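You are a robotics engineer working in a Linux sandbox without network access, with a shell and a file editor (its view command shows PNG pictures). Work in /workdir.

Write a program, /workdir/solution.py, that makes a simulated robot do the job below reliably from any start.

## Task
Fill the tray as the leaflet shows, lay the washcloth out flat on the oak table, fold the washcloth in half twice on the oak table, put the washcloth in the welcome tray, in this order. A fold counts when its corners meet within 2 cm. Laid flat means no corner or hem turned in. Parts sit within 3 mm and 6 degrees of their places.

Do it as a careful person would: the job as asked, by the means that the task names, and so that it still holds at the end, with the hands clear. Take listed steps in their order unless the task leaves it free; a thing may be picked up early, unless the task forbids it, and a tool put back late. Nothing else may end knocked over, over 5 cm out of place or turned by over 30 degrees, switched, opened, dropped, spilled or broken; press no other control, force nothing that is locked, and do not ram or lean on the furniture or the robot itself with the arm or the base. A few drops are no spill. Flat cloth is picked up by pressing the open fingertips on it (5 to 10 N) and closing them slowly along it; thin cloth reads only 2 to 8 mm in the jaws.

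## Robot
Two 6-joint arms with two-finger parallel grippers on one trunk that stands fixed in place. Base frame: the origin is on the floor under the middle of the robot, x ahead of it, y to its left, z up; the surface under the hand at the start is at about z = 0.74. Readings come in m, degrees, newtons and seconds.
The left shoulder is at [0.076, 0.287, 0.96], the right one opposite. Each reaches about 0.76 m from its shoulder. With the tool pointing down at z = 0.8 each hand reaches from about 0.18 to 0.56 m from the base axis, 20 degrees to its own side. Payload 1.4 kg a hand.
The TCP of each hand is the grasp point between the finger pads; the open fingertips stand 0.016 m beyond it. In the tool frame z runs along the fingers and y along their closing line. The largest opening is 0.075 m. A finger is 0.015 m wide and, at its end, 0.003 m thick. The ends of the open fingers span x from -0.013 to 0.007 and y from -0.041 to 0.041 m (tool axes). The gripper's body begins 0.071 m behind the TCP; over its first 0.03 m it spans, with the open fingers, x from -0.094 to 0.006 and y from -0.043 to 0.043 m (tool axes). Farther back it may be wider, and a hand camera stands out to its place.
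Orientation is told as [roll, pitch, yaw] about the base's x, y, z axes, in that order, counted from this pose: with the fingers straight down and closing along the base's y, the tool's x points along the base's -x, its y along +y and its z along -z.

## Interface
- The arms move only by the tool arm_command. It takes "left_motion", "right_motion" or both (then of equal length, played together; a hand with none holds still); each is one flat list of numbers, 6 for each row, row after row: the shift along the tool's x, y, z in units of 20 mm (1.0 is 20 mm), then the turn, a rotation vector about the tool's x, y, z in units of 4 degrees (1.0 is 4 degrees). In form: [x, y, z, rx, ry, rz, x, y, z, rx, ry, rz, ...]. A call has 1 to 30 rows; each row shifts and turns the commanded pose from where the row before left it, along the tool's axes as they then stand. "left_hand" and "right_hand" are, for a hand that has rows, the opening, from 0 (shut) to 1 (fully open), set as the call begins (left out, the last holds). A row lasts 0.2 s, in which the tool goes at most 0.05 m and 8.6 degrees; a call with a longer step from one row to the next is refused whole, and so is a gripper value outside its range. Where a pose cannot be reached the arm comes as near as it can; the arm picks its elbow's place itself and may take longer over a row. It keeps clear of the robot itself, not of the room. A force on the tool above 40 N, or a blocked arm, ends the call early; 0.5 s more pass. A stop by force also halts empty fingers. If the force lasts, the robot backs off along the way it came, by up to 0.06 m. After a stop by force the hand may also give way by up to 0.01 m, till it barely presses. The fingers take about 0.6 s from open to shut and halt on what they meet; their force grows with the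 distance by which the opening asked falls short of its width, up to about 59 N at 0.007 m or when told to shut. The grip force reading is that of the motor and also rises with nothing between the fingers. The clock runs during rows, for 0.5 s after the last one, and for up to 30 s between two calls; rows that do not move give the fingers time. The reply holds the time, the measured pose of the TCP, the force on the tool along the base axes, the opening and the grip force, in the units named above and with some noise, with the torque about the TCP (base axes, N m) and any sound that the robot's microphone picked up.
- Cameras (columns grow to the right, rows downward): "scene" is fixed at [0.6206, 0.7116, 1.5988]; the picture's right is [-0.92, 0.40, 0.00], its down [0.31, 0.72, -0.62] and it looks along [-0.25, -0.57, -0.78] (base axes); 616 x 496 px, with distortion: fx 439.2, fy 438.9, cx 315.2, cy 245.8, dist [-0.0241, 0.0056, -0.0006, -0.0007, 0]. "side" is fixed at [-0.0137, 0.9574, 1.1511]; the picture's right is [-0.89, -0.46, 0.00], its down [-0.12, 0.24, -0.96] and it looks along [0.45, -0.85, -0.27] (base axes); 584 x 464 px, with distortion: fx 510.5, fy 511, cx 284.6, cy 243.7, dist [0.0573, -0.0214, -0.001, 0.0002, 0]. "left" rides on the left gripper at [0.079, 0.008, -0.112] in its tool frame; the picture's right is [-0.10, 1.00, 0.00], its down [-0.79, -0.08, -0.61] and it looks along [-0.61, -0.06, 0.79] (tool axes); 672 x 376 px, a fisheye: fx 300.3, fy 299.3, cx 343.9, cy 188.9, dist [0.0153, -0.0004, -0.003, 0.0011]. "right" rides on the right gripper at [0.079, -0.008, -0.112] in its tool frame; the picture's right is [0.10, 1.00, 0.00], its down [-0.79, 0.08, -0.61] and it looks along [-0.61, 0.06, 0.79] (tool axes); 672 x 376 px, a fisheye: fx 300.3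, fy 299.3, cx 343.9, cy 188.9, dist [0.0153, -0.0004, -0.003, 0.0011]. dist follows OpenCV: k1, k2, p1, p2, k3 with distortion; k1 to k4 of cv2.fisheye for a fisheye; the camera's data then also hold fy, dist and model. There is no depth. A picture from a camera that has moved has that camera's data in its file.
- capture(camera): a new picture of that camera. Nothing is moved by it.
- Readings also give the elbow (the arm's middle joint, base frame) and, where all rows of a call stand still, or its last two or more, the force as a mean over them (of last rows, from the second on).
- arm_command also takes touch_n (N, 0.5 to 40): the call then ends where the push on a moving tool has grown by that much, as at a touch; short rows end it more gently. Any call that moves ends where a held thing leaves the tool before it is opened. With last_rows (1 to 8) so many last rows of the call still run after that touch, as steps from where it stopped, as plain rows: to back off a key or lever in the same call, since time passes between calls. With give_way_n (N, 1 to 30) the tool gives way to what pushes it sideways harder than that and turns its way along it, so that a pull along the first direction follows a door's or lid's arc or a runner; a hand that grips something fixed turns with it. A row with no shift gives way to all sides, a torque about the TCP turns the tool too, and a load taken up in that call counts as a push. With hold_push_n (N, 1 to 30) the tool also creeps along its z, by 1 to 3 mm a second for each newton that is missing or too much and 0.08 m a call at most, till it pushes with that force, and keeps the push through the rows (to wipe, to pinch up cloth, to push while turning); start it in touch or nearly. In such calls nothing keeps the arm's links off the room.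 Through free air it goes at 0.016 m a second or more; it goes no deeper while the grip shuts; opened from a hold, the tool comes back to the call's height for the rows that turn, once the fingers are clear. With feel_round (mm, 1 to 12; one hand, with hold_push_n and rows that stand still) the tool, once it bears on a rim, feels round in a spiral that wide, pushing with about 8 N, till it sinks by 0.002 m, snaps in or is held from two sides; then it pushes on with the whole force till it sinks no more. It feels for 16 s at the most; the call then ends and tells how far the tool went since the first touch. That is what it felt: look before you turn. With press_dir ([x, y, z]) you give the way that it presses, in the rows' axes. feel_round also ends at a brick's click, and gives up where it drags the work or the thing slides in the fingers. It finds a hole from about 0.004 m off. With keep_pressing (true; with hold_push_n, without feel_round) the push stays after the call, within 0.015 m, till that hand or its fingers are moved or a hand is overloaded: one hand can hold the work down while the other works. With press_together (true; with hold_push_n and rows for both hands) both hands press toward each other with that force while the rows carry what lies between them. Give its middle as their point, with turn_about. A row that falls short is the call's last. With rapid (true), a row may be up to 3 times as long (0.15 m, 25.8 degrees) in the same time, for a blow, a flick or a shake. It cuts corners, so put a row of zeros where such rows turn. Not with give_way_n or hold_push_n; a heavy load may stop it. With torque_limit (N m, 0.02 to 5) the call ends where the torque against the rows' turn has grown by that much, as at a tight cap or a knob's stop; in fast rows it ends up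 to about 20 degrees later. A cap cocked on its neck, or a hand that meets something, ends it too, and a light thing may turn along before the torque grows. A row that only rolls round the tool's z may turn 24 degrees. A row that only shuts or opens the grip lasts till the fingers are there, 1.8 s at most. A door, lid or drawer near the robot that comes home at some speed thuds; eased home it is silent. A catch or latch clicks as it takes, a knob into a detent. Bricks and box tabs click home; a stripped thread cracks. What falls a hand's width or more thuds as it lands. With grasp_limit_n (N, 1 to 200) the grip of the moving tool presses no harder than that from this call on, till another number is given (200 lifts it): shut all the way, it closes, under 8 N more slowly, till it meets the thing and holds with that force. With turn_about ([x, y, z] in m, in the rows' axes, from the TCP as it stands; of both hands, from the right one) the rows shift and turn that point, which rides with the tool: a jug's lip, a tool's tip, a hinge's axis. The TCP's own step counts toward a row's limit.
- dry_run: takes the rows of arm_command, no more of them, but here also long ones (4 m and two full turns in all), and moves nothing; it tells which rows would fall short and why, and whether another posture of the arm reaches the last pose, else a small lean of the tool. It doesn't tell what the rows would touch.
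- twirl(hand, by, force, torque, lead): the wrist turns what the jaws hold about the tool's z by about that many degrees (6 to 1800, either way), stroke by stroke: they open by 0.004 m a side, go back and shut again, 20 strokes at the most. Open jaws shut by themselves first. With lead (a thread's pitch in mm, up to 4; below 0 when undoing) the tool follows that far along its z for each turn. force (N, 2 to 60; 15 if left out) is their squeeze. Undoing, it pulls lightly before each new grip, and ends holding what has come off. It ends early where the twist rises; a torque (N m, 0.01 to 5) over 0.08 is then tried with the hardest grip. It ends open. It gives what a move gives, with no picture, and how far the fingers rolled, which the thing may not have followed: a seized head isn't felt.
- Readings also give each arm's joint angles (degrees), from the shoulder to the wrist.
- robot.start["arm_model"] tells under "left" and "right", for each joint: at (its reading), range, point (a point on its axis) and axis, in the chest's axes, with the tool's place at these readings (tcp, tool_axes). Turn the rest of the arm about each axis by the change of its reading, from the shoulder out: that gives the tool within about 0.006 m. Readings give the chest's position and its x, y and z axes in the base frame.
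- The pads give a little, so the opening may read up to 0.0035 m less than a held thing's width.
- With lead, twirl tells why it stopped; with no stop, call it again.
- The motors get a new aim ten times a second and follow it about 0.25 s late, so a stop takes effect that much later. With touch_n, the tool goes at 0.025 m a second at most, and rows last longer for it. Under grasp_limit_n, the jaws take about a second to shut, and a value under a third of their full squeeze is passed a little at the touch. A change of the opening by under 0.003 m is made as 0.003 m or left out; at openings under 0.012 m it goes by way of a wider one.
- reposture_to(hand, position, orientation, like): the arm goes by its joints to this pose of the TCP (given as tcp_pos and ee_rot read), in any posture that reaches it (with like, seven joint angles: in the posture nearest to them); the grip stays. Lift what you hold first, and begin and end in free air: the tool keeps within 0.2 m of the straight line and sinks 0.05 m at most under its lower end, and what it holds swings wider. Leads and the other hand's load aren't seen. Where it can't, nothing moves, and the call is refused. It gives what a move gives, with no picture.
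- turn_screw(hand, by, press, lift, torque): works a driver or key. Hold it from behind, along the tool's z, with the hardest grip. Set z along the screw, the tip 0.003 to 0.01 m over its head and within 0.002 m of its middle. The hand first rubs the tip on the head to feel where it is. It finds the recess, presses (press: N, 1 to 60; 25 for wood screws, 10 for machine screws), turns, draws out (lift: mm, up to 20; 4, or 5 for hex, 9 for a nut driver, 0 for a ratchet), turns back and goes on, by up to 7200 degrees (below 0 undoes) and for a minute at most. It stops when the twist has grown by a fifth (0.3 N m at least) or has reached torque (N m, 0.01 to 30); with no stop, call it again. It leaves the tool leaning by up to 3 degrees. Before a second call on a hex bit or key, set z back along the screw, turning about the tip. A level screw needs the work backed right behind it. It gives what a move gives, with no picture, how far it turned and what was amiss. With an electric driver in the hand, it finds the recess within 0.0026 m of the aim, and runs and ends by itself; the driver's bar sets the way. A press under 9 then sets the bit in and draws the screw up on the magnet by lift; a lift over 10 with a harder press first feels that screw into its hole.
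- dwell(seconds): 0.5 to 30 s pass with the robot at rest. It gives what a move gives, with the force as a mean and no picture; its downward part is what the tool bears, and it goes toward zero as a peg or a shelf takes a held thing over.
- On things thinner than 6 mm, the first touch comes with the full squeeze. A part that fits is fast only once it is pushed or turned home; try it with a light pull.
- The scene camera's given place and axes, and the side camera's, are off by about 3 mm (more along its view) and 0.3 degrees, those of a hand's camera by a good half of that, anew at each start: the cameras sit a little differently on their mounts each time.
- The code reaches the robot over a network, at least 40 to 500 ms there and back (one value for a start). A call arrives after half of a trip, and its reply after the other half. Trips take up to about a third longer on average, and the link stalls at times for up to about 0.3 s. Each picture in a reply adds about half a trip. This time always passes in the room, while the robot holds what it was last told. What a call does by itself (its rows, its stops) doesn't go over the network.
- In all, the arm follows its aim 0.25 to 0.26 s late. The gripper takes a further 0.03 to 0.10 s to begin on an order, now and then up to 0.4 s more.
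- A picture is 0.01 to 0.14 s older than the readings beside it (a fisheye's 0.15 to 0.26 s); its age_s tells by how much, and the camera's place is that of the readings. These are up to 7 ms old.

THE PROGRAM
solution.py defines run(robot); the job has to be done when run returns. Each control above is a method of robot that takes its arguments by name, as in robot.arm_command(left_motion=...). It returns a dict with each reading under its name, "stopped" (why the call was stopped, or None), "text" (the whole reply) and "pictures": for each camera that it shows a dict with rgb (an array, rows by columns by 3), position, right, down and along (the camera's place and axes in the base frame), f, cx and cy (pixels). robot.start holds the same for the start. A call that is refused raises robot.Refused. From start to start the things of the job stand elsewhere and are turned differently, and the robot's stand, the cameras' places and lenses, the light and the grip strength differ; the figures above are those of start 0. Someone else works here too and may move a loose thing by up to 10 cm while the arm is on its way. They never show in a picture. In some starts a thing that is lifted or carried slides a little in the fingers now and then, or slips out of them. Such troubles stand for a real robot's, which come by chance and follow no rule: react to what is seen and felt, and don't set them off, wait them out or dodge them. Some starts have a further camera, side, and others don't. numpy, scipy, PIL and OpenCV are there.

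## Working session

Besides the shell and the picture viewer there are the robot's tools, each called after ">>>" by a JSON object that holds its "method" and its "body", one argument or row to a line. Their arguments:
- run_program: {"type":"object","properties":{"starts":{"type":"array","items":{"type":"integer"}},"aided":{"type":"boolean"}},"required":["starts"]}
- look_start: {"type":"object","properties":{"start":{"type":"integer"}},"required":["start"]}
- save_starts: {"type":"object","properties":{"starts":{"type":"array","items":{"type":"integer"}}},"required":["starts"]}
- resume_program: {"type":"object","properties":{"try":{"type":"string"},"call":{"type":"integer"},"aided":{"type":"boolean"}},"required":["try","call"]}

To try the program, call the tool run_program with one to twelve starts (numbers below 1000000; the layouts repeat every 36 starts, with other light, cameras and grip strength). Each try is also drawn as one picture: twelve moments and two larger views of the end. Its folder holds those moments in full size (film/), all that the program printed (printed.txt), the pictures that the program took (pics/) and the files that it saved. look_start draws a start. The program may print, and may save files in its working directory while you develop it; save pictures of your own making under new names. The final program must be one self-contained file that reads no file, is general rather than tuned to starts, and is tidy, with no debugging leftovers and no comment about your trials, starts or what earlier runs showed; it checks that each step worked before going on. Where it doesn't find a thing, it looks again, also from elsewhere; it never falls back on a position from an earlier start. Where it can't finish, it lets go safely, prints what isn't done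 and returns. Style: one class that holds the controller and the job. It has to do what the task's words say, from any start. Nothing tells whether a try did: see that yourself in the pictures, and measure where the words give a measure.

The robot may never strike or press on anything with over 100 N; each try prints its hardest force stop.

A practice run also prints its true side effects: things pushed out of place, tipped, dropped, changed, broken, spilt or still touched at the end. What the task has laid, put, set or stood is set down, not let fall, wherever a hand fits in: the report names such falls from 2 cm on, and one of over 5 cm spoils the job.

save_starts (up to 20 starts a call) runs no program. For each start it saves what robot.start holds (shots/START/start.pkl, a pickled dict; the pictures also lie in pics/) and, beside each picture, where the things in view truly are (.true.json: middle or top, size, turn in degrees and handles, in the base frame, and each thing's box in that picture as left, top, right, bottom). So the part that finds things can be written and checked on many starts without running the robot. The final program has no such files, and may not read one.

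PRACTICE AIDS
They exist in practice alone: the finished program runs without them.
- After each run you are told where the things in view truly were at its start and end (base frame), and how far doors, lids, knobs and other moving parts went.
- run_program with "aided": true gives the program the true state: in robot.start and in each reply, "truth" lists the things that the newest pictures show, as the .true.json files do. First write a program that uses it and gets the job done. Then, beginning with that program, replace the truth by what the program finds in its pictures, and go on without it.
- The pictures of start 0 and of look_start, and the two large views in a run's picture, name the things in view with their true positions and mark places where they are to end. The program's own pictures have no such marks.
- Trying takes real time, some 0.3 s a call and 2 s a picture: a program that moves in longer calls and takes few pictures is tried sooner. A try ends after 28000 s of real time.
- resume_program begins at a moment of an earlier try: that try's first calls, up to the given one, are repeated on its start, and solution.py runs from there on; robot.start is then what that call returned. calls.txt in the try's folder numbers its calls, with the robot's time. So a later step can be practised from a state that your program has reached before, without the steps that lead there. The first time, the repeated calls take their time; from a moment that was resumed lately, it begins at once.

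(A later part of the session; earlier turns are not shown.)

>>> {"method": "run_program", "body": {
  "starts": [0,1,11,12,16,17,19,23,24,28,33,34],
  "aided": true
}}

```text
start 0: the program ran to its end; ended at 380 s after 172 calls; force stops 0; side effects: none; picture: runs/039_start0/film.png
truly, at the start (base frame, m): monoi flask middle [0.43, -0.341, 0.779], turned -104.0 degrees; lotion flask middle [0.261, -0.349, 0.779], turned 59.0 degrees; bath salts flask middle [0.318, -0.346, 0.779], turned 75.0 degrees; guest soap middle [0.608, -0.24, 0.752], turned -160.0 degrees; bud vase middle [0.591, -0.013, 0.764], turned -142.0 degrees; tiare flower middle [0.58, -0.112, 0.751], turned 138.0 degrees; washcloth middle [0.373, 0.149, 0.758], its own corners [[0.385, 0.245, 0.743], [0.411, 0.144, 0.743], [0.427, -0.003, 0.754], [0.255, 0.192, 0.743]], 38% lying open; oak table top [0.525, 0.375, 0.74], turned -90.0 degrees; welcome tray top [0.333, -0.175, 0.746], turned -90.0 degrees; welcome tray middle [0.38, -0.175, 0.751], turned -90.0 degrees; flower block middle [0.575, 0.055, 0.754], turned -90.0 degrees
truly, at the end (base frame, m): monoi flask middle [0.43, -0.341, 0.779], turned -104.0 degrees; lotion flask middle [0.261, -0.349, 0.779], turned 59.0 degrees; bath salts flask middle [0.318, -0.346, 0.779], turned 75.0 degrees; guest soap middle [0.608, -0.24, 0.752], turned -160.0 degrees; bud vase middle [0.591, -0.013, 0.764], turned -142.0 degrees; tiare flower middle [0.58, -0.112, 0.751], turned 138.0 degrees; washcloth middle [0.338, -0.177, 0.76], its own corners [[0.405, -0.101, 0.752], [0.409, -0.115, 0.773], [0.402, -0.106, 0.767], [0.403, -0.109, 0.76]], 25% lying open; oak table top [0.525, 0.375, 0.74], turned -90.0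 degrees; welcome tray top [0.333, -0.175, 0.746], turned -90.0 degrees; welcome tray middle [0.38, -0.175, 0.751], turned -90.0 degrees; orange t-shirt middle [0.412, 0.599, 0.766], its own corners (two of the hem, then the upper outer ends) [[0.43, 0.591, 0.741], [0.396, 0.65, 0.741], [0.374, 0.686, 0.745], [0.479, 0.526, 0.741]], the middle of its top edge [0.412, 0.714, 0.741], 24% lying open; leaflet middle [0.754, -0.125, 0.873], turned -90.0 degrees; flower block middle [0.575, 0.055, 0.754], turned -89.0 degrees
folded 14 t 306 stowed 15 cpu 17 MB 196 t 378.0 calls 172

start 1: the program ran to its end; ended at 512 s after 200 calls; force stops 0; side effects: none; picture: runs/039_start1/film.png
truly, at the start (base frame, m): monoi flask middle [0.455, -0.381, 0.779], turned 1.0 degrees; lotion flask middle [0.398, -0.388, 0.779], turned -7.0 degrees; bath salts flask middle [0.281, -0.31, 0.779], turned -104.0 degrees; guest soap middle [0.535, -0.388, 0.752], turned -165.0 degrees; bud vase middle [0.626, -0.401, 0.764], turned -44.0 degrees; tiare flower middle [0.675, 0.135, 0.751], turned -84.0 degrees; washcloth middle [0.449, 0.02, 0.758], its own corners [[0.414, 0.113, 0.743], [0.476, 0.035, 0.743], [0.573, -0.05, 0.743], [0.416, 0.014, 0.768]], 33% lying open; oak table top [0.625, 0.325, 0.74], turned -90.0 degrees; welcome tray top [0.433, -0.225, 0.746], turned -90.0 degrees
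truly, at the end (base frame, m): monoi flask middle [0.455, -0.381, 0.779], turned 1.0 degrees; lotion flask middle [0.398, -0.388, 0.779], turned -7.0 degrees; bath salts flask middle [0.281, -0.31, 0.779], turned -104.0 degrees; guest soap middle [0.535, -0.388, 0.752], turned -165.0 degrees; bud vase middle [0.626, -0.401, 0.764], turned -44.0 degrees; tiare flower middle [0.648, 0.105, 0.751], turned -34.0 degrees; washcloth middle [0.44, -0.224, 0.759], its own corners [[0.507, -0.156, 0.756], [0.514, -0.153, 0.762], [0.514, -0.17, 0.773], [0.503, -0.146, 0.75]], 27% lying open; oak table top [0.625, 0.325, 0.74], turned -90.0 degrees; welcome tray top [0.43, -0.231, 0.746], turned -90.0 degrees; welcome tray middle [0.477, -0.231, 0.751], turned -90.0 degrees; leaflet middle [0.833, -0.221, 0.873], turned -88.0 degrees; flower block middle [0.675, 0.005, 0.754], turned -90.0 degrees; orange t-shirt middle [0.512, 0.549, 0.766], its own corners (two of the hem, then the upper outer ends) [[0.53, 0.541, 0.741], [0.496, 0.599, 0.741], [0.474, 0.636, 0.745], [0.579, 0.476, 0.741]], the middle of its top edge [0.512, 0.664, 0.741], 24% lying open
folded 17 t 438 stowed 26 cpu 18 MB 197 t 509.1 calls 200

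start 11: the program ran to its end; ended at 769 s after 300 calls; force stops 0; side effects: none; picture: runs/039_start11/film.png
truly, at the start (base frame, m): monoi flask middle [0.467, -0.387, 0.779], turned -178.0 degrees; lotion flask middle [0.309, -0.372, 0.779], turned 171.0 degrees; bath salts flask middle [0.617, -0.367, 0.779], turned -23.0 degrees; guest soap middle [0.585, -0.244, 0.752], turned -172.0 degrees; bud vase middle [0.555, 0.098, 0.764], turned 54.0 degrees; tiare flower middle [0.586, -0.145, 0.751], turned -169.0 degrees; washcloth middle [0.324, 0.032, 0.761], its own corners [[0.337, 0.119, 0.743], [0.343, 0.019, 0.742], [0.397, -0.079, 0.744], [0.25, 0.1, 0.756]], 26% lying open; oak table top [0.525, 0.325, 0.74], turned -90.0 degrees; welcome tray top [0.333, -0.225, 0.746], turned -90.0 degrees; flower block middle [0.575, 0.005, 0.754], turned -90.0 degrees; welcome tray middle [0.38, -0.225, 0.751], turned -90.0 degrees
truly, at the end (base frame, m): monoi flask middle [0.467, -0.387, 0.779], turned -178.0 degrees; lotion flask middle [0.309, -0.372, 0.779], turned 171.0 degrees; bath salts flask middle [0.617, -0.367, 0.779], turned -23.0 degrees; guest soap middle [0.585, -0.244, 0.752], turned -172.0 degrees; bud vase middle [0.555, 0.098, 0.764], turned 54.0 degrees; tiare flower middle [0.586, -0.145, 0.751], turned -169.0 degrees; washcloth middle [0.397, 0.067, 0.744], its own corners [[0.252, -0.07, 0.757], [0.248, 0.203, 0.755], [0.528, 0.217, 0.743], [0.536, -0.08, 0.743]], 91% lying open; oak table top [0.525, 0.325, 0.74], turned -90.0 degrees; welcome tray top [0.333, -0.225, 0.746], turned -90.0 degrees; welcome tray middle [0.38, -0.225, 0.751], turned -90.0 degrees; flower block middle [0.568, 0.005,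 0.754], turned -98.0 degrees; orange t-shirt middle [0.412, 0.549, 0.766], its own corners (two of the hem, then the upper outer ends) [[0.43, 0.541, 0.741], [0.396, 0.6, 0.741], [0.374, 0.636, 0.745], [0.478, 0.476, 0.741]], the middle of its top edge [0.412, 0.664, 0.741], 24% lying open
Traceback (most recent call last):
  File "solution.py", line 2416, in run
  File "solution.py", line 2435, in experiment
  File "solution.py", line 2163, in fold_twice
  File "solution.py", line 2315, in flatten
  File "solution.py", line 2064, in flatten
RuntimeError: the washcloth does not lie flat
cpu 26 MB 196 t 768.9 calls 300

start 12: the program ran to its end; ended at 848 s after 393 calls; force stops 0; side effects: none; picture: runs/039_start12/film.png
truly, at the start (base frame, m): monoi flask middle [0.389, -0.305, 0.779], turned -141.0 degrees; lotion flask middle [0.259, -0.265, 0.779], turned 72.0 degrees; bath salts flask middle [0.322, -0.304, 0.779], turned -97.0 degrees; guest soap middle [0.648, -0.25, 0.752], turned -68.0 degrees; bud vase middle [0.641, -0.039, 0.764], turned 138.0 degrees; tiare flower middle [0.607, 0.055, 0.751], turned 80.0 degrees; washcloth middle [0.421, 0.178, 0.758], its own corners [[0.395, 0.275, 0.743], [0.454, 0.191, 0.743], [0.534, 0.079, 0.768], [0.299, 0.177, 0.743]], 35% lying open; oak table top [0.575, 0.425, 0.74], turned -90.0 degrees; welcome tray top [0.383, -0.125, 0.746], turned -90.0 degrees; welcome tray middle [0.43, -0.125, 0.751], turned -90.0 degrees
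truly, at the end (base frame, m): monoi flask middle [0.389, -0.305, 0.779], turned -141.0 degrees; lotion flask middle [0.259, -0.265, 0.779], turned 72.0 degrees; bath salts flask middle [0.322, -0.304, 0.779], turned -97.0 degrees; guest soap middle [0.648, -0.25, 0.752], turned -68.0 degrees; bud vase middle [0.641, -0.039, 0.764], turned 138.0 degrees; tiare flower middle [0.57, 0.069, 0.751], turned 77.0 degrees; washcloth middle [0.354, 0.192, 0.751], its own corners [[0.273, 0.026, 0.753], [0.265, 0.25, 0.747], [0.265, 0.203, 0.753], [0.539, 0.127, 0.755]], 52% lying open; oak table top [0.575, 0.425, 0.74], turned -90.0 degrees; welcome tray top [0.383, -0.125, 0.746], turned -90.0 degrees; welcome tray middle [0.43, -0.125, 0.751], turned -90.0 degrees; flower block middle [0.625, 0.105, 0.754], turned -90.0 degrees; orange t-shirt middle [0.462, 0.649, 0.766], its own corners (two of the hem, then the upper outer ends) [[0.48, 0.641, 0.741], [0.446, 0.7, 0.741], [0.424, 0.736, 0.745], [0.528, 0.576, 0.741]], the middle of its top edge [0.462, 0.764, 0.741], 24% lying open
Traceback (most recent call last):
  File "solution.py", line 2416, in run
  File "solution.py", line 2435, in experiment
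  File "solution.py", line 2163, in fold_twice
  File "solution.py", line 2315, in flatten
  File "solution.py", line 2064, in flatten
RuntimeError: the washcloth does not lie flat
cpu 31 MB 200 t 848.0 calls 393

start 16: the program ran to its end; ended at 405 s after 176 calls; force stops 0; side effects: none; picture: runs/039_start16/film.png
truly, at the start (base frame, m): monoi flask middle [0.318, -0.378, 0.779], turned -18.0 degrees; lotion flask middle [0.44, -0.362, 0.779], turned -6.0 degrees; bath salts flask middle [0.382, -0.385, 0.779], turned -161.0 degrees; guest soap middle [0.645, -0.076, 0.752], turned 95.0 degrees; bud vase middle [0.642, -0.308, 0.764], turned 112.0 degrees; tiare flower middle [0.649, -0.163, 0.751], turned -24.0 degrees; washcloth middle [0.47, 0.032, 0.761], its own corners [[0.443, 0.117, 0.743], [0.497, 0.035, 0.743], [0.583, -0.055, 0.743], [0.41, 0.073, 0.749]], 24% lying open; oak table top [0.575, 0.325, 0.74], turned -90.0 degrees; welcome tray top [0.383, -0.225, 0.746], turned -90.0 degrees; welcome tray middle [0.43, -0.225, 0.751], turned -90.0 degrees; flower block middle [0.625, 0.005, 0.754], turned -90.0 degrees
truly, at the end (base frame, m): monoi flask middle [0.318, -0.378, 0.779], turned -18.0 degrees; lotion flask middle [0.44, -0.362, 0.779], turned -6.0 degrees; bath salts flask middle [0.382, -0.385, 0.779], turned -161.0 degrees; guest soap middle [0.645, -0.076, 0.752], turned 95.0 degrees; bud vase middle [0.642, -0.308, 0.764], turned 112.0 degrees; tiare flower middle [0.649, -0.163, 0.751], turned -24.0 degrees; washcloth middle [0.387, -0.235, 0.759], its own corners [[0.455, -0.157, 0.749], [0.454, -0.177, 0.774], [0.451, -0.165, 0.764], [0.451, -0.155, 0.762]], 27% lying open; oak table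 top [0.575, 0.325, 0.74], turned -90.0 degrees; welcome tray top [0.383, -0.225, 0.746], turned -90.0 degrees; welcome tray middle [0.43, -0.225, 0.751], turned -90.0 degrees; orange t-shirt middle [0.462, 0.549, 0.766], its own corners (two of the hem, then the upper outer ends) [[0.48, 0.541, 0.741], [0.446, 0.599, 0.741], [0.424, 0.636, 0.745], [0.529, 0.476, 0.741]], the middle of its top edge [0.462, 0.664, 0.741], 24% lying open; leaflet middle [0.807, -0.164, 0.873], turned -89.0 degrees; flower block middle [0.625, 0.005, 0.754], turned -90.0 degrees
folded 28 t 337 stowed 22 cpu 17 MB 191 t 402.9 calls 176

start 17: the program ran to its end; ended at 837 s after 364 calls; force stops 0; side effects: none; picture: runs/039_start17/film.png
truly, at the start (base frame, m): monoi flask middle [0.579, -0.193, 0.779], turned 50.0 degrees; lotion flask middle [0.238, -0.337, 0.779], turned 94.0 degrees; bath salts flask middle [0.526, -0.335, 0.779], turned 87.0 degrees; guest soap middle [0.435, -0.325, 0.752], turned 42.0 degrees; bud vase middle [0.576, -0.28, 0.764], turned -15.0 degrees; tiare flower middle [0.54, 0.001, 0.751], turned -44.0 degrees; washcloth middle [0.31, 0.102, 0.757], its own corners [[0.272, 0.199, 0.743], [0.342, 0.12, 0.743], [0.435, 0.008, 0.743], [0.185, 0.052, 0.743]], 39% lying open; oak table top [0.525, 0.375, 0.74], turned -90.0 degrees; welcome tray top [0.333, -0.175, 0.746], turned -90.0 degrees; flower block middle [0.575, 0.055, 0.754], turned -90.0 degrees; welcome tray middle [0.38, -0.175, 0.751], turned -90.0 degrees
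truly, at the end (base frame, m): monoi flask middle [0.579, -0.193, 0.779], turned 50.0 degrees; lotion flask middle [0.238, -0.337, 0.779], turned 94.0 degrees; bath salts flask middle [0.526, -0.335, 0.779], turned 87.0 degrees; guest soap middle [0.435, -0.325, 0.752], turned 42.0 degrees; bud vase middle [0.576, -0.28, 0.764], turned -15.0 degrees; tiare flower middle [0.577, -0.008, 0.751], turned -177.0 degrees; washcloth middle [0.33, 0.077, 0.748], its own corners [[0.242, 0.271, 0.755], [0.487, 0.128, 0.748], [0.37, -0.026, 0.746], [0.409, 0.04, 0.749]], 55% lying open; oak table top [0.525, 0.375, 0.74], turned -90.0 degrees; welcome tray top [0.333, -0.175, 0.746], turned -90.0 degrees; welcome tray middle [0.38, -0.175, 0.751], turned -90.0 degrees; flower block middle [0.575, 0.055, 0.754], turned -90.0 degrees; orange t-shirt middle [0.412, 0.599, 0.766], its own corners (two of the hem, then the upper outer ends) [[0.43, 0.591, 0.741], [0.396, 0.65, 0.741], [0.374, 0.686, 0.745], [0.479, 0.526, 0.741]], the middle of its top edge [0.412, 0.714, 0.741], 24% lying open
Traceback (most recent call last):
  File "solution.py", line 2416, in run
  File "solution.py", line 2435, in experiment
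  File "solution.py", line 2163, in fold_twice
  File "solution.py", line 2315, in flatten
  File "solution.py", line 2064, in flatten
RuntimeError: the washcloth does not lie flat
cpu 29 MB 197 t 836.7 calls 364

start 19: the program ran to its end; ended at 449 s after 218 calls; force stops 0; side effects: none; picture: runs/039_start19/film.png
truly, at the start (base frame, m): monoi flask middle [0.664, -0.312, 0.779], turned 22.0 degrees; lotion flask middle [0.275, -0.351, 0.779], turned 57.0 degrees; bath salts flask middle [0.357, -0.331, 0.779], turned 105.0 degrees; guest soap middle [0.496, -0.353, 0.752], turned 153.0 degrees; bud vase middle [0.574, -0.184, 0.764], turned 83.0 degrees; tiare flower middle [0.496, -0.015, 0.751], turned -79.0 degrees; washcloth middle [0.379, 0.179, 0.762], its own corners [[0.394, 0.265, 0.743], [0.398, 0.164, 0.743], [0.447, 0.071, 0.745], [0.307, 0.245, 0.756]], 25% lying open; oak table top [0.525, 0.375, 0.74], turned -90.0 degrees; welcome tray top [0.333, -0.175, 0.746], turned -90.0 degrees; flower block middle [0.575, 0.055, 0.754], turned -90.0 degrees; welcome tray middle [0.38, -0.175, 0.751], turned -90.0 degrees
truly, at the end (base frame, m): monoi flask middle [0.664, -0.312, 0.779], turned 22.0 degrees; lotion flask middle [0.275, -0.351, 0.779], turned 57.0 degrees; bath salts flask middle [0.357, -0.331, 0.779], turned 105.0 degrees; guest soap middle [0.496, -0.353, 0.752], turned 153.0 degrees; bud vase middle [0.574, -0.184, 0.764], turned 83.0 degrees; tiare flower middle [0.48, -0.033, 0.751], turned -65.0 degrees; washcloth middle [0.333, -0.175, 0.759], its own corners [[0.398, -0.1, 0.749], [0.41, -0.114, 0.772], [0.399, -0.112, 0.762], [0.404, -0.104, 0.756]], 26% lying open; oak table top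 [0.525, 0.375, 0.74], turned -90.0 degrees; welcome tray top [0.333, -0.175, 0.746], turned -90.0 degrees; welcome tray middle [0.38, -0.175, 0.751], turned -90.0 degrees; flower block middle [0.575, 0.055, 0.754], turned -90.0 degrees; orange t-shirt middle [0.412, 0.599, 0.766], its own corners (two of the hem, then the upper outer ends) [[0.43, 0.591, 0.741], [0.396, 0.65, 0.741], [0.374, 0.686, 0.745], [0.479, 0.526, 0.741]], the middle of its top edge [0.412, 0.714, 0.741], 24% lying open; leaflet middle [0.735, -0.056, 0.873], turned -89.0 degrees
folded 18 t 405 stowed 18 cpu 19 MB 194 t 448.4 calls 218

start 23: the program ran to its end; ended at 451 s after 200 calls; force stops 0; side effects: none; picture: runs/039_start23/film.png
truly, at the start (base frame, m): monoi flask middle [0.622, -0.462, 0.779], turned 75.0 degrees; lotion flask middle [0.294, -0.433, 0.779], turned 157.0 degrees; bath salts flask middle [0.364, -0.47, 0.779], turned -92.0 degrees; guest soap middle [0.497, -0.451, 0.752], turned -54.0 degrees; bud vase middle [0.622, -0.408, 0.764], turned 75.0 degrees; tiare flower middle [0.607, -0.273, 0.751], turned 124.0 degrees; washcloth middle [0.409, 0.052, 0.76], its own corners [[0.408, 0.149, 0.743], [0.444, 0.053, 0.743], [0.449, 0.0, 0.782], [0.292, 0.087, 0.743]], 32% lying open; oak table top [0.575, 0.275, 0.74], turned -90.0 degrees; welcome tray top [0.383, -0.275, 0.746], turned -90.0 degrees; welcome tray middle [0.43, -0.275, 0.751], turned -90.0 degrees; flower block middle [0.625, -0.045, 0.754], turned -90.0 degrees
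truly, at the end (base frame, m): monoi flask middle [0.622, -0.462, 0.779], turned 75.0 degrees; lotion flask middle [0.294, -0.433, 0.779], turned 157.0 degrees; bath salts flask middle [0.364, -0.47, 0.779], turned -92.0 degrees; guest soap middle [0.497, -0.451, 0.752], turned -54.0 degrees; bud vase middle [0.622, -0.408, 0.764], turned 75.0 degrees; tiare flower middle [0.607, -0.273, 0.751], turned 124.0 degrees; washcloth middle [0.377, -0.28, 0.759], its own corners [[0.427, -0.192, 0.749], [0.442, -0.209, 0.77], [0.428, -0.202, 0.764], [0.417, -0.198, 0.756]], 25% lying open; oak table top [0.575, 0.275, 0.74], turned -90.0 degrees; welcome tray top [0.383, -0.275, 0.746], turned -90.0 degrees; welcome tray middle [0.43, -0.275, 0.751], turned -90.0 degrees; leaflet middle [0.788, -0.257, 0.873], turned -86.0 degrees; orange t-shirt middle [0.462, 0.499, 0.766], its own corners (two of the hem, then the upper outer ends) [[0.48, 0.491, 0.741], [0.446, 0.549, 0.741], [0.424, 0.586, 0.745], [0.529, 0.426, 0.741]], the middle of its top edge [0.462, 0.614, 0.741], 24% lying open; flower block middle [0.625, -0.045, 0.754], turned -90.0 degrees
folded 24 t 383 stowed 27 cpu 18 MB 191 t 449.6 calls 200

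start 24: the program ran to its end; ended at 346 s after 171 calls; force stops 0; side effects: none; picture: runs/039_start24/film.png
truly, at the start (base frame, m): monoi flask middle [0.332, -0.327, 0.779], turned -62.0 degrees; lotion flask middle [0.443, -0.343, 0.779], turned -155.0 degrees; bath salts flask middle [0.633, -0.344, 0.779], turned -103.0 degrees; guest soap middle [0.682, -0.235, 0.752], turned 167.0 degrees; bud vase middle [0.575, -0.333, 0.764], turned -141.0 degrees; tiare flower middle [0.681, -0.162, 0.751], turned 152.0 degrees; washcloth middle [0.47, 0.145, 0.761], its own corners [[0.487, 0.235, 0.743], [0.489, 0.131, 0.743], [0.536, 0.029, 0.743], [0.399, 0.218, 0.758]], 25% lying open; oak table top [0.625, 0.375, 0.74], turned -90.0 degrees; welcome tray top [0.433, -0.175, 0.746], turned -90.0 degrees; welcome tray middle [0.48, -0.175, 0.751], turned -90.0 degrees
truly, at the end (base frame, m): monoi flask middle [0.332, -0.327, 0.779], turned -62.0 degrees; lotion flask middle [0.443, -0.343, 0.779], turned -155.0 degrees; bath salts flask middle [0.633, -0.344, 0.779], turned -103.0 degrees; guest soap middle [0.682, -0.235, 0.752], turned 167.0 degrees; bud vase middle [0.575, -0.333, 0.764], turned -141.0 degrees; tiare flower middle [0.681, -0.162, 0.751], turned 152.0 degrees; washcloth middle [0.435, -0.173, 0.759], its own corners [[0.506, -0.113, 0.756], [0.507, -0.095, 0.75], [0.521, -0.124, 0.77], [0.501, -0.106, 0.761]], 28% lying open; oak table top [0.625, 0.375, 0.74], turned -90.0 degrees; welcome tray top [0.433, -0.175, 0.746], turned -90.0 degrees; welcome tray middle [0.48, -0.175, 0.751], turned -90.0 degrees; orange t-shirt middle [0.512, 0.599, 0.766], its own corners (two of the hem, then the upper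 outer ends) [[0.53, 0.591, 0.741], [0.496, 0.649, 0.741], [0.474, 0.686, 0.745], [0.579, 0.526, 0.741]], the middle of its top edge [0.512, 0.714, 0.741], 24% lying open; flower block middle [0.675, 0.055, 0.754], turned -90.0 degrees; leaflet middle [0.854, -0.125, 0.873], turned -90.0 degrees
folded 22 t 283 stowed 32 cpu 17 MB 191 t 344.9 calls 171

start 28: the program ran to its end; ended at 377 s after 189 calls; force stops 0; side effects: none; picture: runs/039_start28/film.png
truly, at the start (base frame, m): monoi flask middle [0.355, -0.467, 0.779], turned -126.0 degrees; lotion flask middle [0.473, -0.441, 0.779], turned 93.0 degrees; bath salts flask middle [0.548, -0.459, 0.779], turned 92.0 degrees; guest soap middle [0.705, -0.415, 0.752], turned -77.0 degrees; bud vase middle [0.598, -0.061, 0.764], turned 26.0 degrees; tiare flower middle [0.692, -0.011, 0.751], turned -49.0 degrees; washcloth middle [0.417, -0.03, 0.76], its own corners [[0.384, 0.06, 0.743], [0.455, -0.017, 0.744], [0.53, -0.137, 0.76], [0.304, -0.04, 0.743]], 35% lying open; oak table top [0.625, 0.275, 0.74], turned -90.0 degrees; welcome tray top [0.433, -0.275, 0.746], turned -90.0 degrees; welcome tray middle [0.48, -0.275, 0.751], turned -90.0 degrees
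truly, at the end (base frame, m): monoi flask middle [0.355, -0.467, 0.779], turned -126.0 degrees; lotion flask middle [0.473, -0.441, 0.779], turned 93.0 degrees; bath salts flask middle [0.548, -0.459, 0.779], turned 92.0 degrees; guest soap middle [0.705, -0.415, 0.752], turned -77.0 degrees; bud vase middle [0.598, -0.061, 0.764], turned 26.0 degrees; tiare flower middle [0.677, -0.017, 0.751], turned -38.0 degrees; washcloth middle [0.444, -0.279, 0.759], its own corners [[0.51, -0.205, 0.749], [0.507, -0.214, 0.771], [0.516, -0.203, 0.764], [0.511, -0.204, 0.756]], 26% lying open; oak table top [0.625, 0.275, 0.74], turned -90.0 degrees; welcome tray top [0.433, -0.275, 0.746], turned -90.0 degrees; welcome tray middle [0.48, -0.275, 0.751], turned -90.0 degrees; flower block middle [0.648, 0.003, 0.754], turned -71.0 degrees; leaflet middle [0.853, -0.206, 0.873], turned -90.0 degrees; orange t-shirt middle [0.512, 0.499, 0.766], its own corners (two of the hem, then the upper outer ends) [[0.53, 0.491, 0.741], [0.496, 0.549, 0.741], [0.474, 0.586, 0.745], [0.579, 0.426, 0.741]], the middle of its top edge [0.512, 0.614, 0.741], 24% lying open
folded 16 t 331 stowed 14 cpu 17 MB 190 t 376.6 calls 189

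start 33: the program ran to its end; ended at 325 s after 174 calls; force stops 0; side effects: none; picture: runs/039_start33/film.png
truly, at the start (base frame, m): monoi flask middle [0.576, -0.339, 0.779], turned 91.0 degrees; lotion flask middle [0.275, -0.342, 0.779], turned -106.0 degrees; bath salts flask middle [0.405, -0.323, 0.779], turned -97.0 degrees; guest soap middle [0.505, -0.346, 0.752], turned -25.0 degrees; bud vase middle [0.643, -0.127, 0.764], turned -33.0 degrees; tiare flower middle [0.627, -0.029, 0.751], turned 93.0 degrees; washcloth middle [0.398, 0.068, 0.761], its own corners [[0.372, 0.152, 0.743], [0.428, 0.072, 0.743], [0.513, -0.019, 0.744], [0.339, 0.102, 0.751]], 25% lying open; oak table top [0.575, 0.375, 0.74], turned -90.0 degrees; welcome tray top [0.383, -0.175, 0.746], turned -90.0 degrees; welcome tray middle [0.43, -0.175, 0.751], turned -90.0 degrees; flower block middle [0.625, 0.055, 0.754], turned -90.0 degrees
truly, at the end (base frame, m): monoi flask middle [0.576, -0.339, 0.779], turned 91.0 degrees; lotion flask middle [0.275, -0.342, 0.779], turned -106.0 degrees; bath salts flask middle [0.405, -0.323, 0.779], turned -97.0 degrees; guest soap middle [0.505, -0.346, 0.752], turned -25.0 degrees; bud vase middle [0.643, -0.127, 0.764], turned -33.0 degrees; tiare flower middle [0.627, -0.029, 0.751], turned 93.0 degrees; washcloth middle [0.389, -0.167, 0.76], its own corners [[0.456, -0.087, 0.749], [0.457, -0.107, 0.773], [0.46, -0.096, 0.765], [0.451, -0.096, 0.755]], 25% lying open; oak table top [0.575, 0.375, 0.74], turned -90.0 degrees; welcome tray top [0.383, -0.175, 0.746], turned -90.0 degrees; welcome tray middle [0.43, -0.175, 0.751], turned -90.0 degrees; flower block middle [0.625, 0.055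, 0.754], turned -90.0 degrees; orange t-shirt middle [0.462, 0.599, 0.766], its own corners (two of the hem, then the upper outer ends) [[0.48, 0.591, 0.741], [0.446, 0.649, 0.741], [0.424, 0.686, 0.745], [0.529, 0.526, 0.741]], the middle of its top edge [0.462, 0.714, 0.741], 24% lying open; leaflet middle [0.805, -0.13, 0.873], turned -90.0 degrees
folded 16 t 281 stowed 20 cpu 17 MB 192 t 324.1 calls 174

start 34: the program ran to its end; ended at 428 s after 202 calls; force stops 0; side effects: none; picture: runs/039_start34/film.png
truly, at the start (base frame, m): monoi flask middle [0.479, -0.466, 0.779], turned -12.0 degrees; lotion flask middle [0.283, -0.438, 0.779], turned -149.0 degrees; bath salts flask middle [0.342, -0.415, 0.779], turned -97.0 degrees; guest soap middle [0.606, -0.442, 0.752], turned 31.0 degrees; bud vase middle [0.646, -0.318, 0.764], turned -63.0 degrees; tiare flower middle [0.647, -0.25, 0.751], turned -142.0 degrees; washcloth middle [0.349, 0.058, 0.761], its own corners [[0.364, 0.147, 0.743], [0.37, 0.046, 0.743], [0.421, -0.054, 0.743], [0.283, 0.127, 0.753]], 26% lying open; oak table top [0.575, 0.275, 0.74], turned -90.0 degrees; welcome tray top [0.383, -0.275, 0.746], turned -90.0 degrees; welcome tray middle [0.43, -0.275, 0.751], turned -90.0 degrees; flower block middle [0.625, -0.045, 0.754], turned -90.0 degrees
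truly, at the end (base frame, m): monoi flask middle [0.479, -0.466, 0.779], turned -12.0 degrees; lotion flask middle [0.283, -0.438, 0.779], turned -149.0 degrees; bath salts flask middle [0.342, -0.415, 0.779], turned -97.0 degrees; guest soap middle [0.606, -0.442, 0.752], turned 31.0 degrees; bud vase middle [0.646, -0.318, 0.764], turned -63.0 degrees; tiare flower middle [0.647, -0.25, 0.751], turned -142.0 degrees; washcloth middle [0.39, -0.277, 0.759], its own corners [[0.454, -0.209, 0.749], [0.445, -0.212, 0.776], [0.463, -0.202, 0.762], [0.459, -0.205, 0.755]], 25% lying open; oak table top [0.575, 0.275, 0.74], turned -90.0 degrees; welcome tray top [0.383, -0.275, 0.746], turned -90.0 degrees; welcome tray middle [0.43, -0.275, 0.751], turned -90.0 degrees; orange t-shirt middle [0.462, 0.499, 0.766], its own corners (two of the hem, then the upper outer ends) [[0.48, 0.491, 0.741], [0.446, 0.549, 0.741], [0.424, 0.586, 0.745], [0.529, 0.426, 0.741]], the middle of its top edge [0.462, 0.614, 0.741], 24% lying open; leaflet middle [0.796, -0.243, 0.873], turned -92.0 degrees; flower block middle [0.625, -0.045, 0.754], turned -90.0 degrees
folded 18 t 366 stowed 21 cpu 19 MB 199 t 426.7 calls 202
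```

```bash
cd /workdir/runs; for s in 11 12 17; do echo == $s; cut -c1-150 039_start$s/notes.txt | grep -v "tip again" | sed -e 's/\[\[.*//' | head -70; done
```

```text
== 11
[26 t=65] edge 0.174 -0.2017 [0.3835 0.0637 0.74  ]
[31 t=74] seen 0.2521 open 0.26 area 0.2478 
[31 t=74] hems 3.2/3.7 3.4/3.9 4.4/3.4 4.7/4.9 6.6/99.0 6.7/3.2
[31 t=74] spread -1 [214.  68.  11. -30.] [390. -81. 132.  15.]
[39 t=97] pinched [6.7, 3.5]
[41 t=104] taut 0.1926
[55 t=140] seen inf open 0.77 area 0.7537 
[55 t=140] hems 1.6/4.1 3.3/1.6 3.7/4.8 4.3/3.9 7.9/6.7 10.4/5.1
[55 t=140] spread -1 [236. -60.  39. -45.] [521. -28. 111.  15.]
[63 t=158] pinched [4.3, 3.6]
[66 t=166] taut 0.2381
[76 t=189] seen inf open 0.85 area 0.8396 
[76 t=189] hems 1.1/0.1 1.8/3.0 3.4/4.0 6.6/4.6 6.5/99.0 7.4/8.0
[76 t=189] spread -1 [257. 207. -60. -45.] [251. -72.  51.  45.]
[84 t=206] pinched [3.5, 3.9]
[88 t=213] taut 0.2565
[101 t=249] seen inf open 0.89 area 0.8809 
[101 t=249] hems 1.1/0.5 1.5/2.0 2.6/4.2 4.7/4.1 5.5/3.8 5.9/7.1
[101 t=249] spread -1 [265. 211. -54. -45.] [236. -68.  37.  45.]
[109 t=268] pinched [3.4, 3.9]
[112 t=274] taut 0.2482
[125 t=311] seen inf open 0.86 area 0.8466 
[125 t=311] hems 1.6/0.5 1.8/2.7 2.9/4.4 5.1/4.6 6.5/3.8 6.3/6.9
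[125 t=311] spread -1 [261. 205. -60. -45.] [243. -76.  37.  45.]
[133 t=332] pinched [3.6, 4.8]
[136 t=338] taut 0.2479
[147 t=369] seen inf open 0.88 area 0.8688 
[147 t=369] hems 1.2/0.5 2.3/2.1 3.3/6.8 5.9/4.1 6.0/7.3 7.1/3.8
[147 t=369] spread -1 [261. 208. -57. -45.] [239. -74.  42.  45.]
[155 t=389] pinched [3.4, 4.3]
[159 t=397] taut 0.258
[170 t=429] seen inf open 0.86 area 0.8339 
[170 t=429] hems 1.9/2.1 1.7/0.6 4.4/4.2 5.1/4.6 6.6/3.8 7.2/6.3
[170 t=429] spread -1 [260. 209. -61. -45.] [243. -68.  40.  45.]
[179 t=456] pinched [3.5, 4.8]
[182 t=462] taut 0.2472
[192 t=485] seen inf open 0.86 area 0.8414 
[192 t=485] hems 1.2/2.1 1.4/0.5 4.0/6.5 4.9/4.4 5.9/3.6 6.3/6.3
[192 t=485] spread -1 [260. 214. -59. -45.] [236. -66.  35.  45.]
[201 t=511] pinched [3.2, 4.5]
[205 t=519] taut 0.2588
[216 t=552] seen inf open 0.87 area 0.8523 
[216 t=552] hems 1.1/0.5 1.6/2.2 3.6/3.9 5.5/4.2 7.3/7.6 8.2/99.0
[216 t=552] spread -1 [267. 213. -49. -45.] [241. -70.  40.  45.]
[225 t=578] pinched [3.5, 5.2]
[229 t=585] taut 0.261
[240 t=613] seen 0.05124 open 0.91 area 0.8764 
[240 t=613] hems 1.2/0.4 2.1/2.8 1.9/3.7 4.2/4.1 10.6/0.7 9.6/5.1
[240 t=613] spread -1 [257. 207. -54. -45.] [240. -78.  44.  45.]
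[248 t=634] pinched [5.0, 4.8]
[252 t=642] taut 0.2631
[263 t=673] seen 0.04582 open 0.92 area 0.8774 
[263 t=673] hems 1.2/2.8 2.2/0.7 3.0/3.7 3.4/6.6 10.3/0.9 10.7/5.1
[263 t=673] spread -1 [237. -78.  46. -45.] [521. -74. 119.  30.]
[271 t=694] pinched [4.1, 4.2]
[274 t=701] taut 0.2401
[285 t=729] seen inf open 0.92 area 0.9199 
[285 t=729] hems 1.0/4.2 2.4/0.4 2.3/3.0 6.4/5.2 5.5/7.4 6.0/4.1
[285 t=729] spread -1 [247. 205. -39. -45.] [250. -72.  50.  45.]
[293 t=749] pinched [4.5, 4.3]
[296 t=756] taut 0.2456
== 12
[26 t=58] edge 0.228 -0.2028 [0.4105 0.167  0.74  ]
[31 t=68] seen 0.244 open 0.35 area 0.348 
[31 t=68] hems 2.0/7.3 3.1/5.9 4.3/5.4 4.9/5.1 5.3/3.6 8.9/6.9
[31 t=68] spread -1 [301. 177. -11. -45.] [545.  79.  41. -23.]
[39 t=87] pinched [4.6, 4.0]
[42 t=93] taut 0.2392
[52 t=120] seen 0.01391 open 0.98 area 0.9532 
[61 t=142] smooth True
[70 t=160] seen 0.00808 open 1 area 0.9807 
[70 t=160] hems 0.8/1.9 0.9/5.1 1.0/5.2 1.6/7.6 9.7/2.6 9.9/6.7
[70 t=160] spread -1 [250. 302. -51. -45.] [216.  12.  10.  15.]
[78 t=179] pinched [4.6, 4.5]
[81 t=187] taut 0.2483
[93 t=216] seen 0.02323 open 0.94 area 0.9218 
[102 t=234] smooth True
[108 t=245] seen 0.01026 open 1 area 0.9719 
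[116 t=260] pinched [3.2, 3.5]
[117 t=260] pinched open 0.95 area  
[119 t=264] far corner left [0.5151 0.3009 0.744 ]
[120 t=264] far corner right [0.5068 0.0029 0.744 ]
[124 t=267] short open 0.52 area  
[128 t=269] over open 0.51 area  
[137 t=295] fold1 [152.9786 308.073 ] 1 open 0.51 area 0.4968 
[143 t=306] pinched [2.9]
[144 t=306] pinched open 0.51 area  
[146 t=309] far corner [0.5254 0.2929 0.746 ]
[149 t=311] short open 0.37 area  
[152 t=313] over open 0.37 area  
[159 t=326] fold2 [156.2365 265.2333] 0 open 0.37 area 0.3426 
[164 t=334] seen inf open 0.37 area 0.3511 
[164 t=334] hems 3.2/2.1 4.0/5.0 4.6/3.2 4.9/99.0 5.1/4.5 5.4/4.1
[164 t=334] tumble [0.4066 0.2649 0.744 ]
[170 t=349] pinched [4.5]
[179 t=372] seen inf open 0.41 area 0.3936 
[179 t=372] hems 1.2/0.3 4.3/99.0 4.5/4.4 6.1/99.0 6.7/3.8 7.9/6.3
[179 t=372] spread -1 [325. 360. -40. -45.] [353.  70.  63.  45.]
[187 t=388] pinched [9.1, 3.8]
[191 t=396] taut 0.2615
[201 t=422] seen inf open 0.63 area 0.621 
[201 t=422] hems 1.8/0.1 2.3/5.4 4.9/6.4 5.4/7.3 5.6/6.8 7.7/4.5
[201 t=422] spread -1 [274. 311. -46. -45.] [285.  28.  49.  45.]
[209 t=441] pinched [9.4, 8.6]
[212 t=448] taut 0.2456
[224 t=476] seen inf open 0.62 area 0.5942 
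[224 t=476] hems 2.1/0.1 3.6/5.2 4.6/6.0 4.7/0.2 5.1/8.0 5.7/7.7
[224 t=476] tumble [0.2992 0.0534 0.744 ]
[230 t=491] pinched [0.0]
[230 t=491] the fingers have not caught the washcloth
[240 t=505] seen inf open 0.62 area 0.5973 
[240 t=505] hems 2.3/0.1 3.1/5.1 4.0/6.0 4.9/0.2 4.9/7.4 5.4/7.7
[240 t=505] spread -1 [271. 303. -36. -45.] [265.  26.  38.  45.]
[248 t=522] pinched [9.9, 7.0]
[251 t=529] taut 0.2449
[261 t=551] seen inf open 0.6 area 0.5896 
[261 t=551] hems 2.3/0.1 3.5/5.3 4.3/5.8 4.6/0.3 5.1/7.3 5.3/7.1
[261 t=551] tumble [0.4644 0.1064 0.744 ]
[267 t=562] pinched [0.0]
[267 t=562] the fingers have not caught the washcloth
[277 t=580] seen inf open 0.6 area 0.5886 
[277 t=580] hems 2.8/0.1 3.7/6.2 4.3/5.8 4.9/7.6 5.0/7.2 4.8/0.3
[277 t=580] spread -1 [269. 314. -39. -45.] [277.  38.  39.  45.]
[285 t=596] pinched [8.5, 7.7]
[288 t=603] taut 0.2434
[299 t=634] seen inf open 0.6 area 0.5992 
[299 t=634] hems 2.7/0.1 3.4/5.7 4.1/5.5 5.0/0.3 4.8/6.1 6.6/5.0
[299 t=634] tumble [0.3137 0.2663 0.744 ]
[305 t=645] pinched [6.7]
[316 t=668] seen inf open 0.39 area 0.361 
[316 t=668] hems 1.7/0.5 3.8/99.0 7.1/5.4 9.0/4.9 9.9/99.0 13.2/4.9
[316 t=668] spread -1 [351. 388. -44. -45.] [361. 104.  59.  45.]
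== 17
[26 t=59] edge 0.182 -0.2026 [0.3835 0.1188 0.74  ]
[33 t=74] seen inf open 0.39 area 0.381 
[33 t=74] hems 2.2/5.1 3.1/4.5 5.2/2.1 5.2/3.5 6.1/3.7 10.0/1.7
[33 t=74] spread -1 [190.  55.  37. -15.] [435.  11. 132.   0.]
[41 t=94] pinched [5.2, 4.4]
[44 t=102] taut 0.2364
[58 t=142] seen 0.03126 open 0.96 area 0.9418 
[68 t=171] smooth True
[75 t=188] seen 0.01218 open 1 area 0.9732 
[83 t=207] pinched [3.4, 5.2]
[84 t=207] pinched open 0.93 area  
[86 t=211] far corner left [0.4923 0.2927 0.744 ]
[87 t=211] far corner right [ 0.5244 -0.0004  0.744 ]
[91 t=214] short open 0.52 area  
[95 t=216] over open 0.51 area  
[103 t=231] fold1 [149.053  308.7146] 1 open 0.51 area 0.4984 
[110 t=247] pinched [3.0]
[111 t=247] pinched open 0.5 area  
[113 t=250] far corner [0.4975 0.289  0.746 ]
[116 t=252] short open 0.36 area  
[119 t=254] over open 0.35 area  
[126 t=267] fold2 [157.108  255.7798] 0 open 0.36 area 0.3232 
[131 t=277] seen inf open 0.36 area 0.3417 
[131 t=277] hems 3.0/2.6 3.2/4.9 3.6/5.1 3.6/2.2 4.4/7.0 4.6/99.0
[131 t=277] tumble [0.503  0.0772 0.744 ]
[137 t=292] pinched [0.0]
[137 t=292] the fingers have not caught the washcloth
[147 t=309] seen inf open 0.36 area 0.3399 
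[147 t=309] hems 3.0/2.7 3.3/5.1 4.3/99.0 4.3/7.0 4.3/6.8 4.4/1.8
[147 t=309] spread -1 [ 492.  282. -116.  -30.] [368. 120.  38.  45.]
[155 t=328] pinched [7.5, 8.5]
[157 t=334] taut 0.1569
[167 t=357] seen 0.2167 open 0.3 area 0.2911 
[167 t=357] hems 4.5/99.0 4.4/99.0 4.7/6.5 5.2/99.0 5.8/0.8 6.8/5.6
[167 t=357] tumble [0.2636 0.1724 0.744 ]
[173 t=373] pinched [8.5]
[180 t=389] seen inf open 0.4 area 0.3848 
[180 t=389] hems 4.6/0.5 5.1/5.8 5.7/7.2 5.8/0.9 6.0/7.1 6.5/4.2
[180 t=389] spread -1 [359. 332. -71. -45.] [356.  55.  72.  45.]
[188 t=405] pinched [6.6, 6.4]
[193 t=415] taut 0.2824
[203 t=437] seen 0.1981 open 0.35 area 0.3329 
[203 t=437] hems 1.9/0.5 4.7/5.7 4.4/99.0 4.8/4.3 5.7/13.9 5.5/4.2
[203 t=437] tumble [0.2807 0.0093 0.744 ]
[209 t=454] pinched [6.4]
[218 t=480] seen 0.2382 open 0.24 area 0.24 
[218 t=480] hems 4.5/1.2 5.2/99.0 5.2/2.7 6.6/6.5 7.3/5.4 7.0/99.0
[218 t=480] spread -1 [380. 365. -86. -45.] [324. 128.  63.  45.]
[226 t=498] pinched [16.0, 2.6]
[230 t=507] taut 0.2335
[240 t=533] seen inf open 0.43 area 0.4193 
[240 t=533] hems 2.5/4.5 5.5/0.3 6.3/7.8 8.3/4.8 11.1/3.0 14.2/99.0
[240 t=533] spread 1 [455. 185.   0.  45.] [259.  -2.  58. 113.]
[249 t=554] pinched [4.2, 2.7]
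[251 t=560] taut 0.2285
[262 t=589] seen 0.1101 open 0.73 area 0.7088 
[262 t=589] hems 2.6/3.6 3.8/3.7 4.1/4.8 4.9/3.9 7.8/2.9 9.1/2.4
[262 t=589] spread -1 [233.  73.  38. -45.] [528. -16. 150.  60.]
[270 t=613] pinched [7.3, 4.0]
[275 t=624] taut 0.279
[288 t=653] seen inf open 0.74 area 0.7199 
[288 t=653] hems 2.1/4.7 2.2/0.4 4.1/0.9 5.2/4.0 4.8/7.7 4.4/4.4
[288 t=653] spread -1 [247. 271. -45. -45.] [247. -28.  43.  45.]
[296 t=671] pinched [7.2, 5.3]
[299 t=678] taut 0.2454
[309 t=702] seen inf open 0.66 area 0.6433 
[309 t=702] hems 3.2/0.4 3.9/5.2 6.5/6.7 11.1/1.7 15.6/5.8 16.5/4.1
[309 t=702] tumble [0.2654 0.2309 0.744 ]
[315 t=717] pinched [6.5]
[324 t=740] seen inf open 0.29 area 0.2687 
```

```bash
cd /workdir/dev; python3 cv.py 039_start11,039_start12,039_start17
```

```text
(no output)
```

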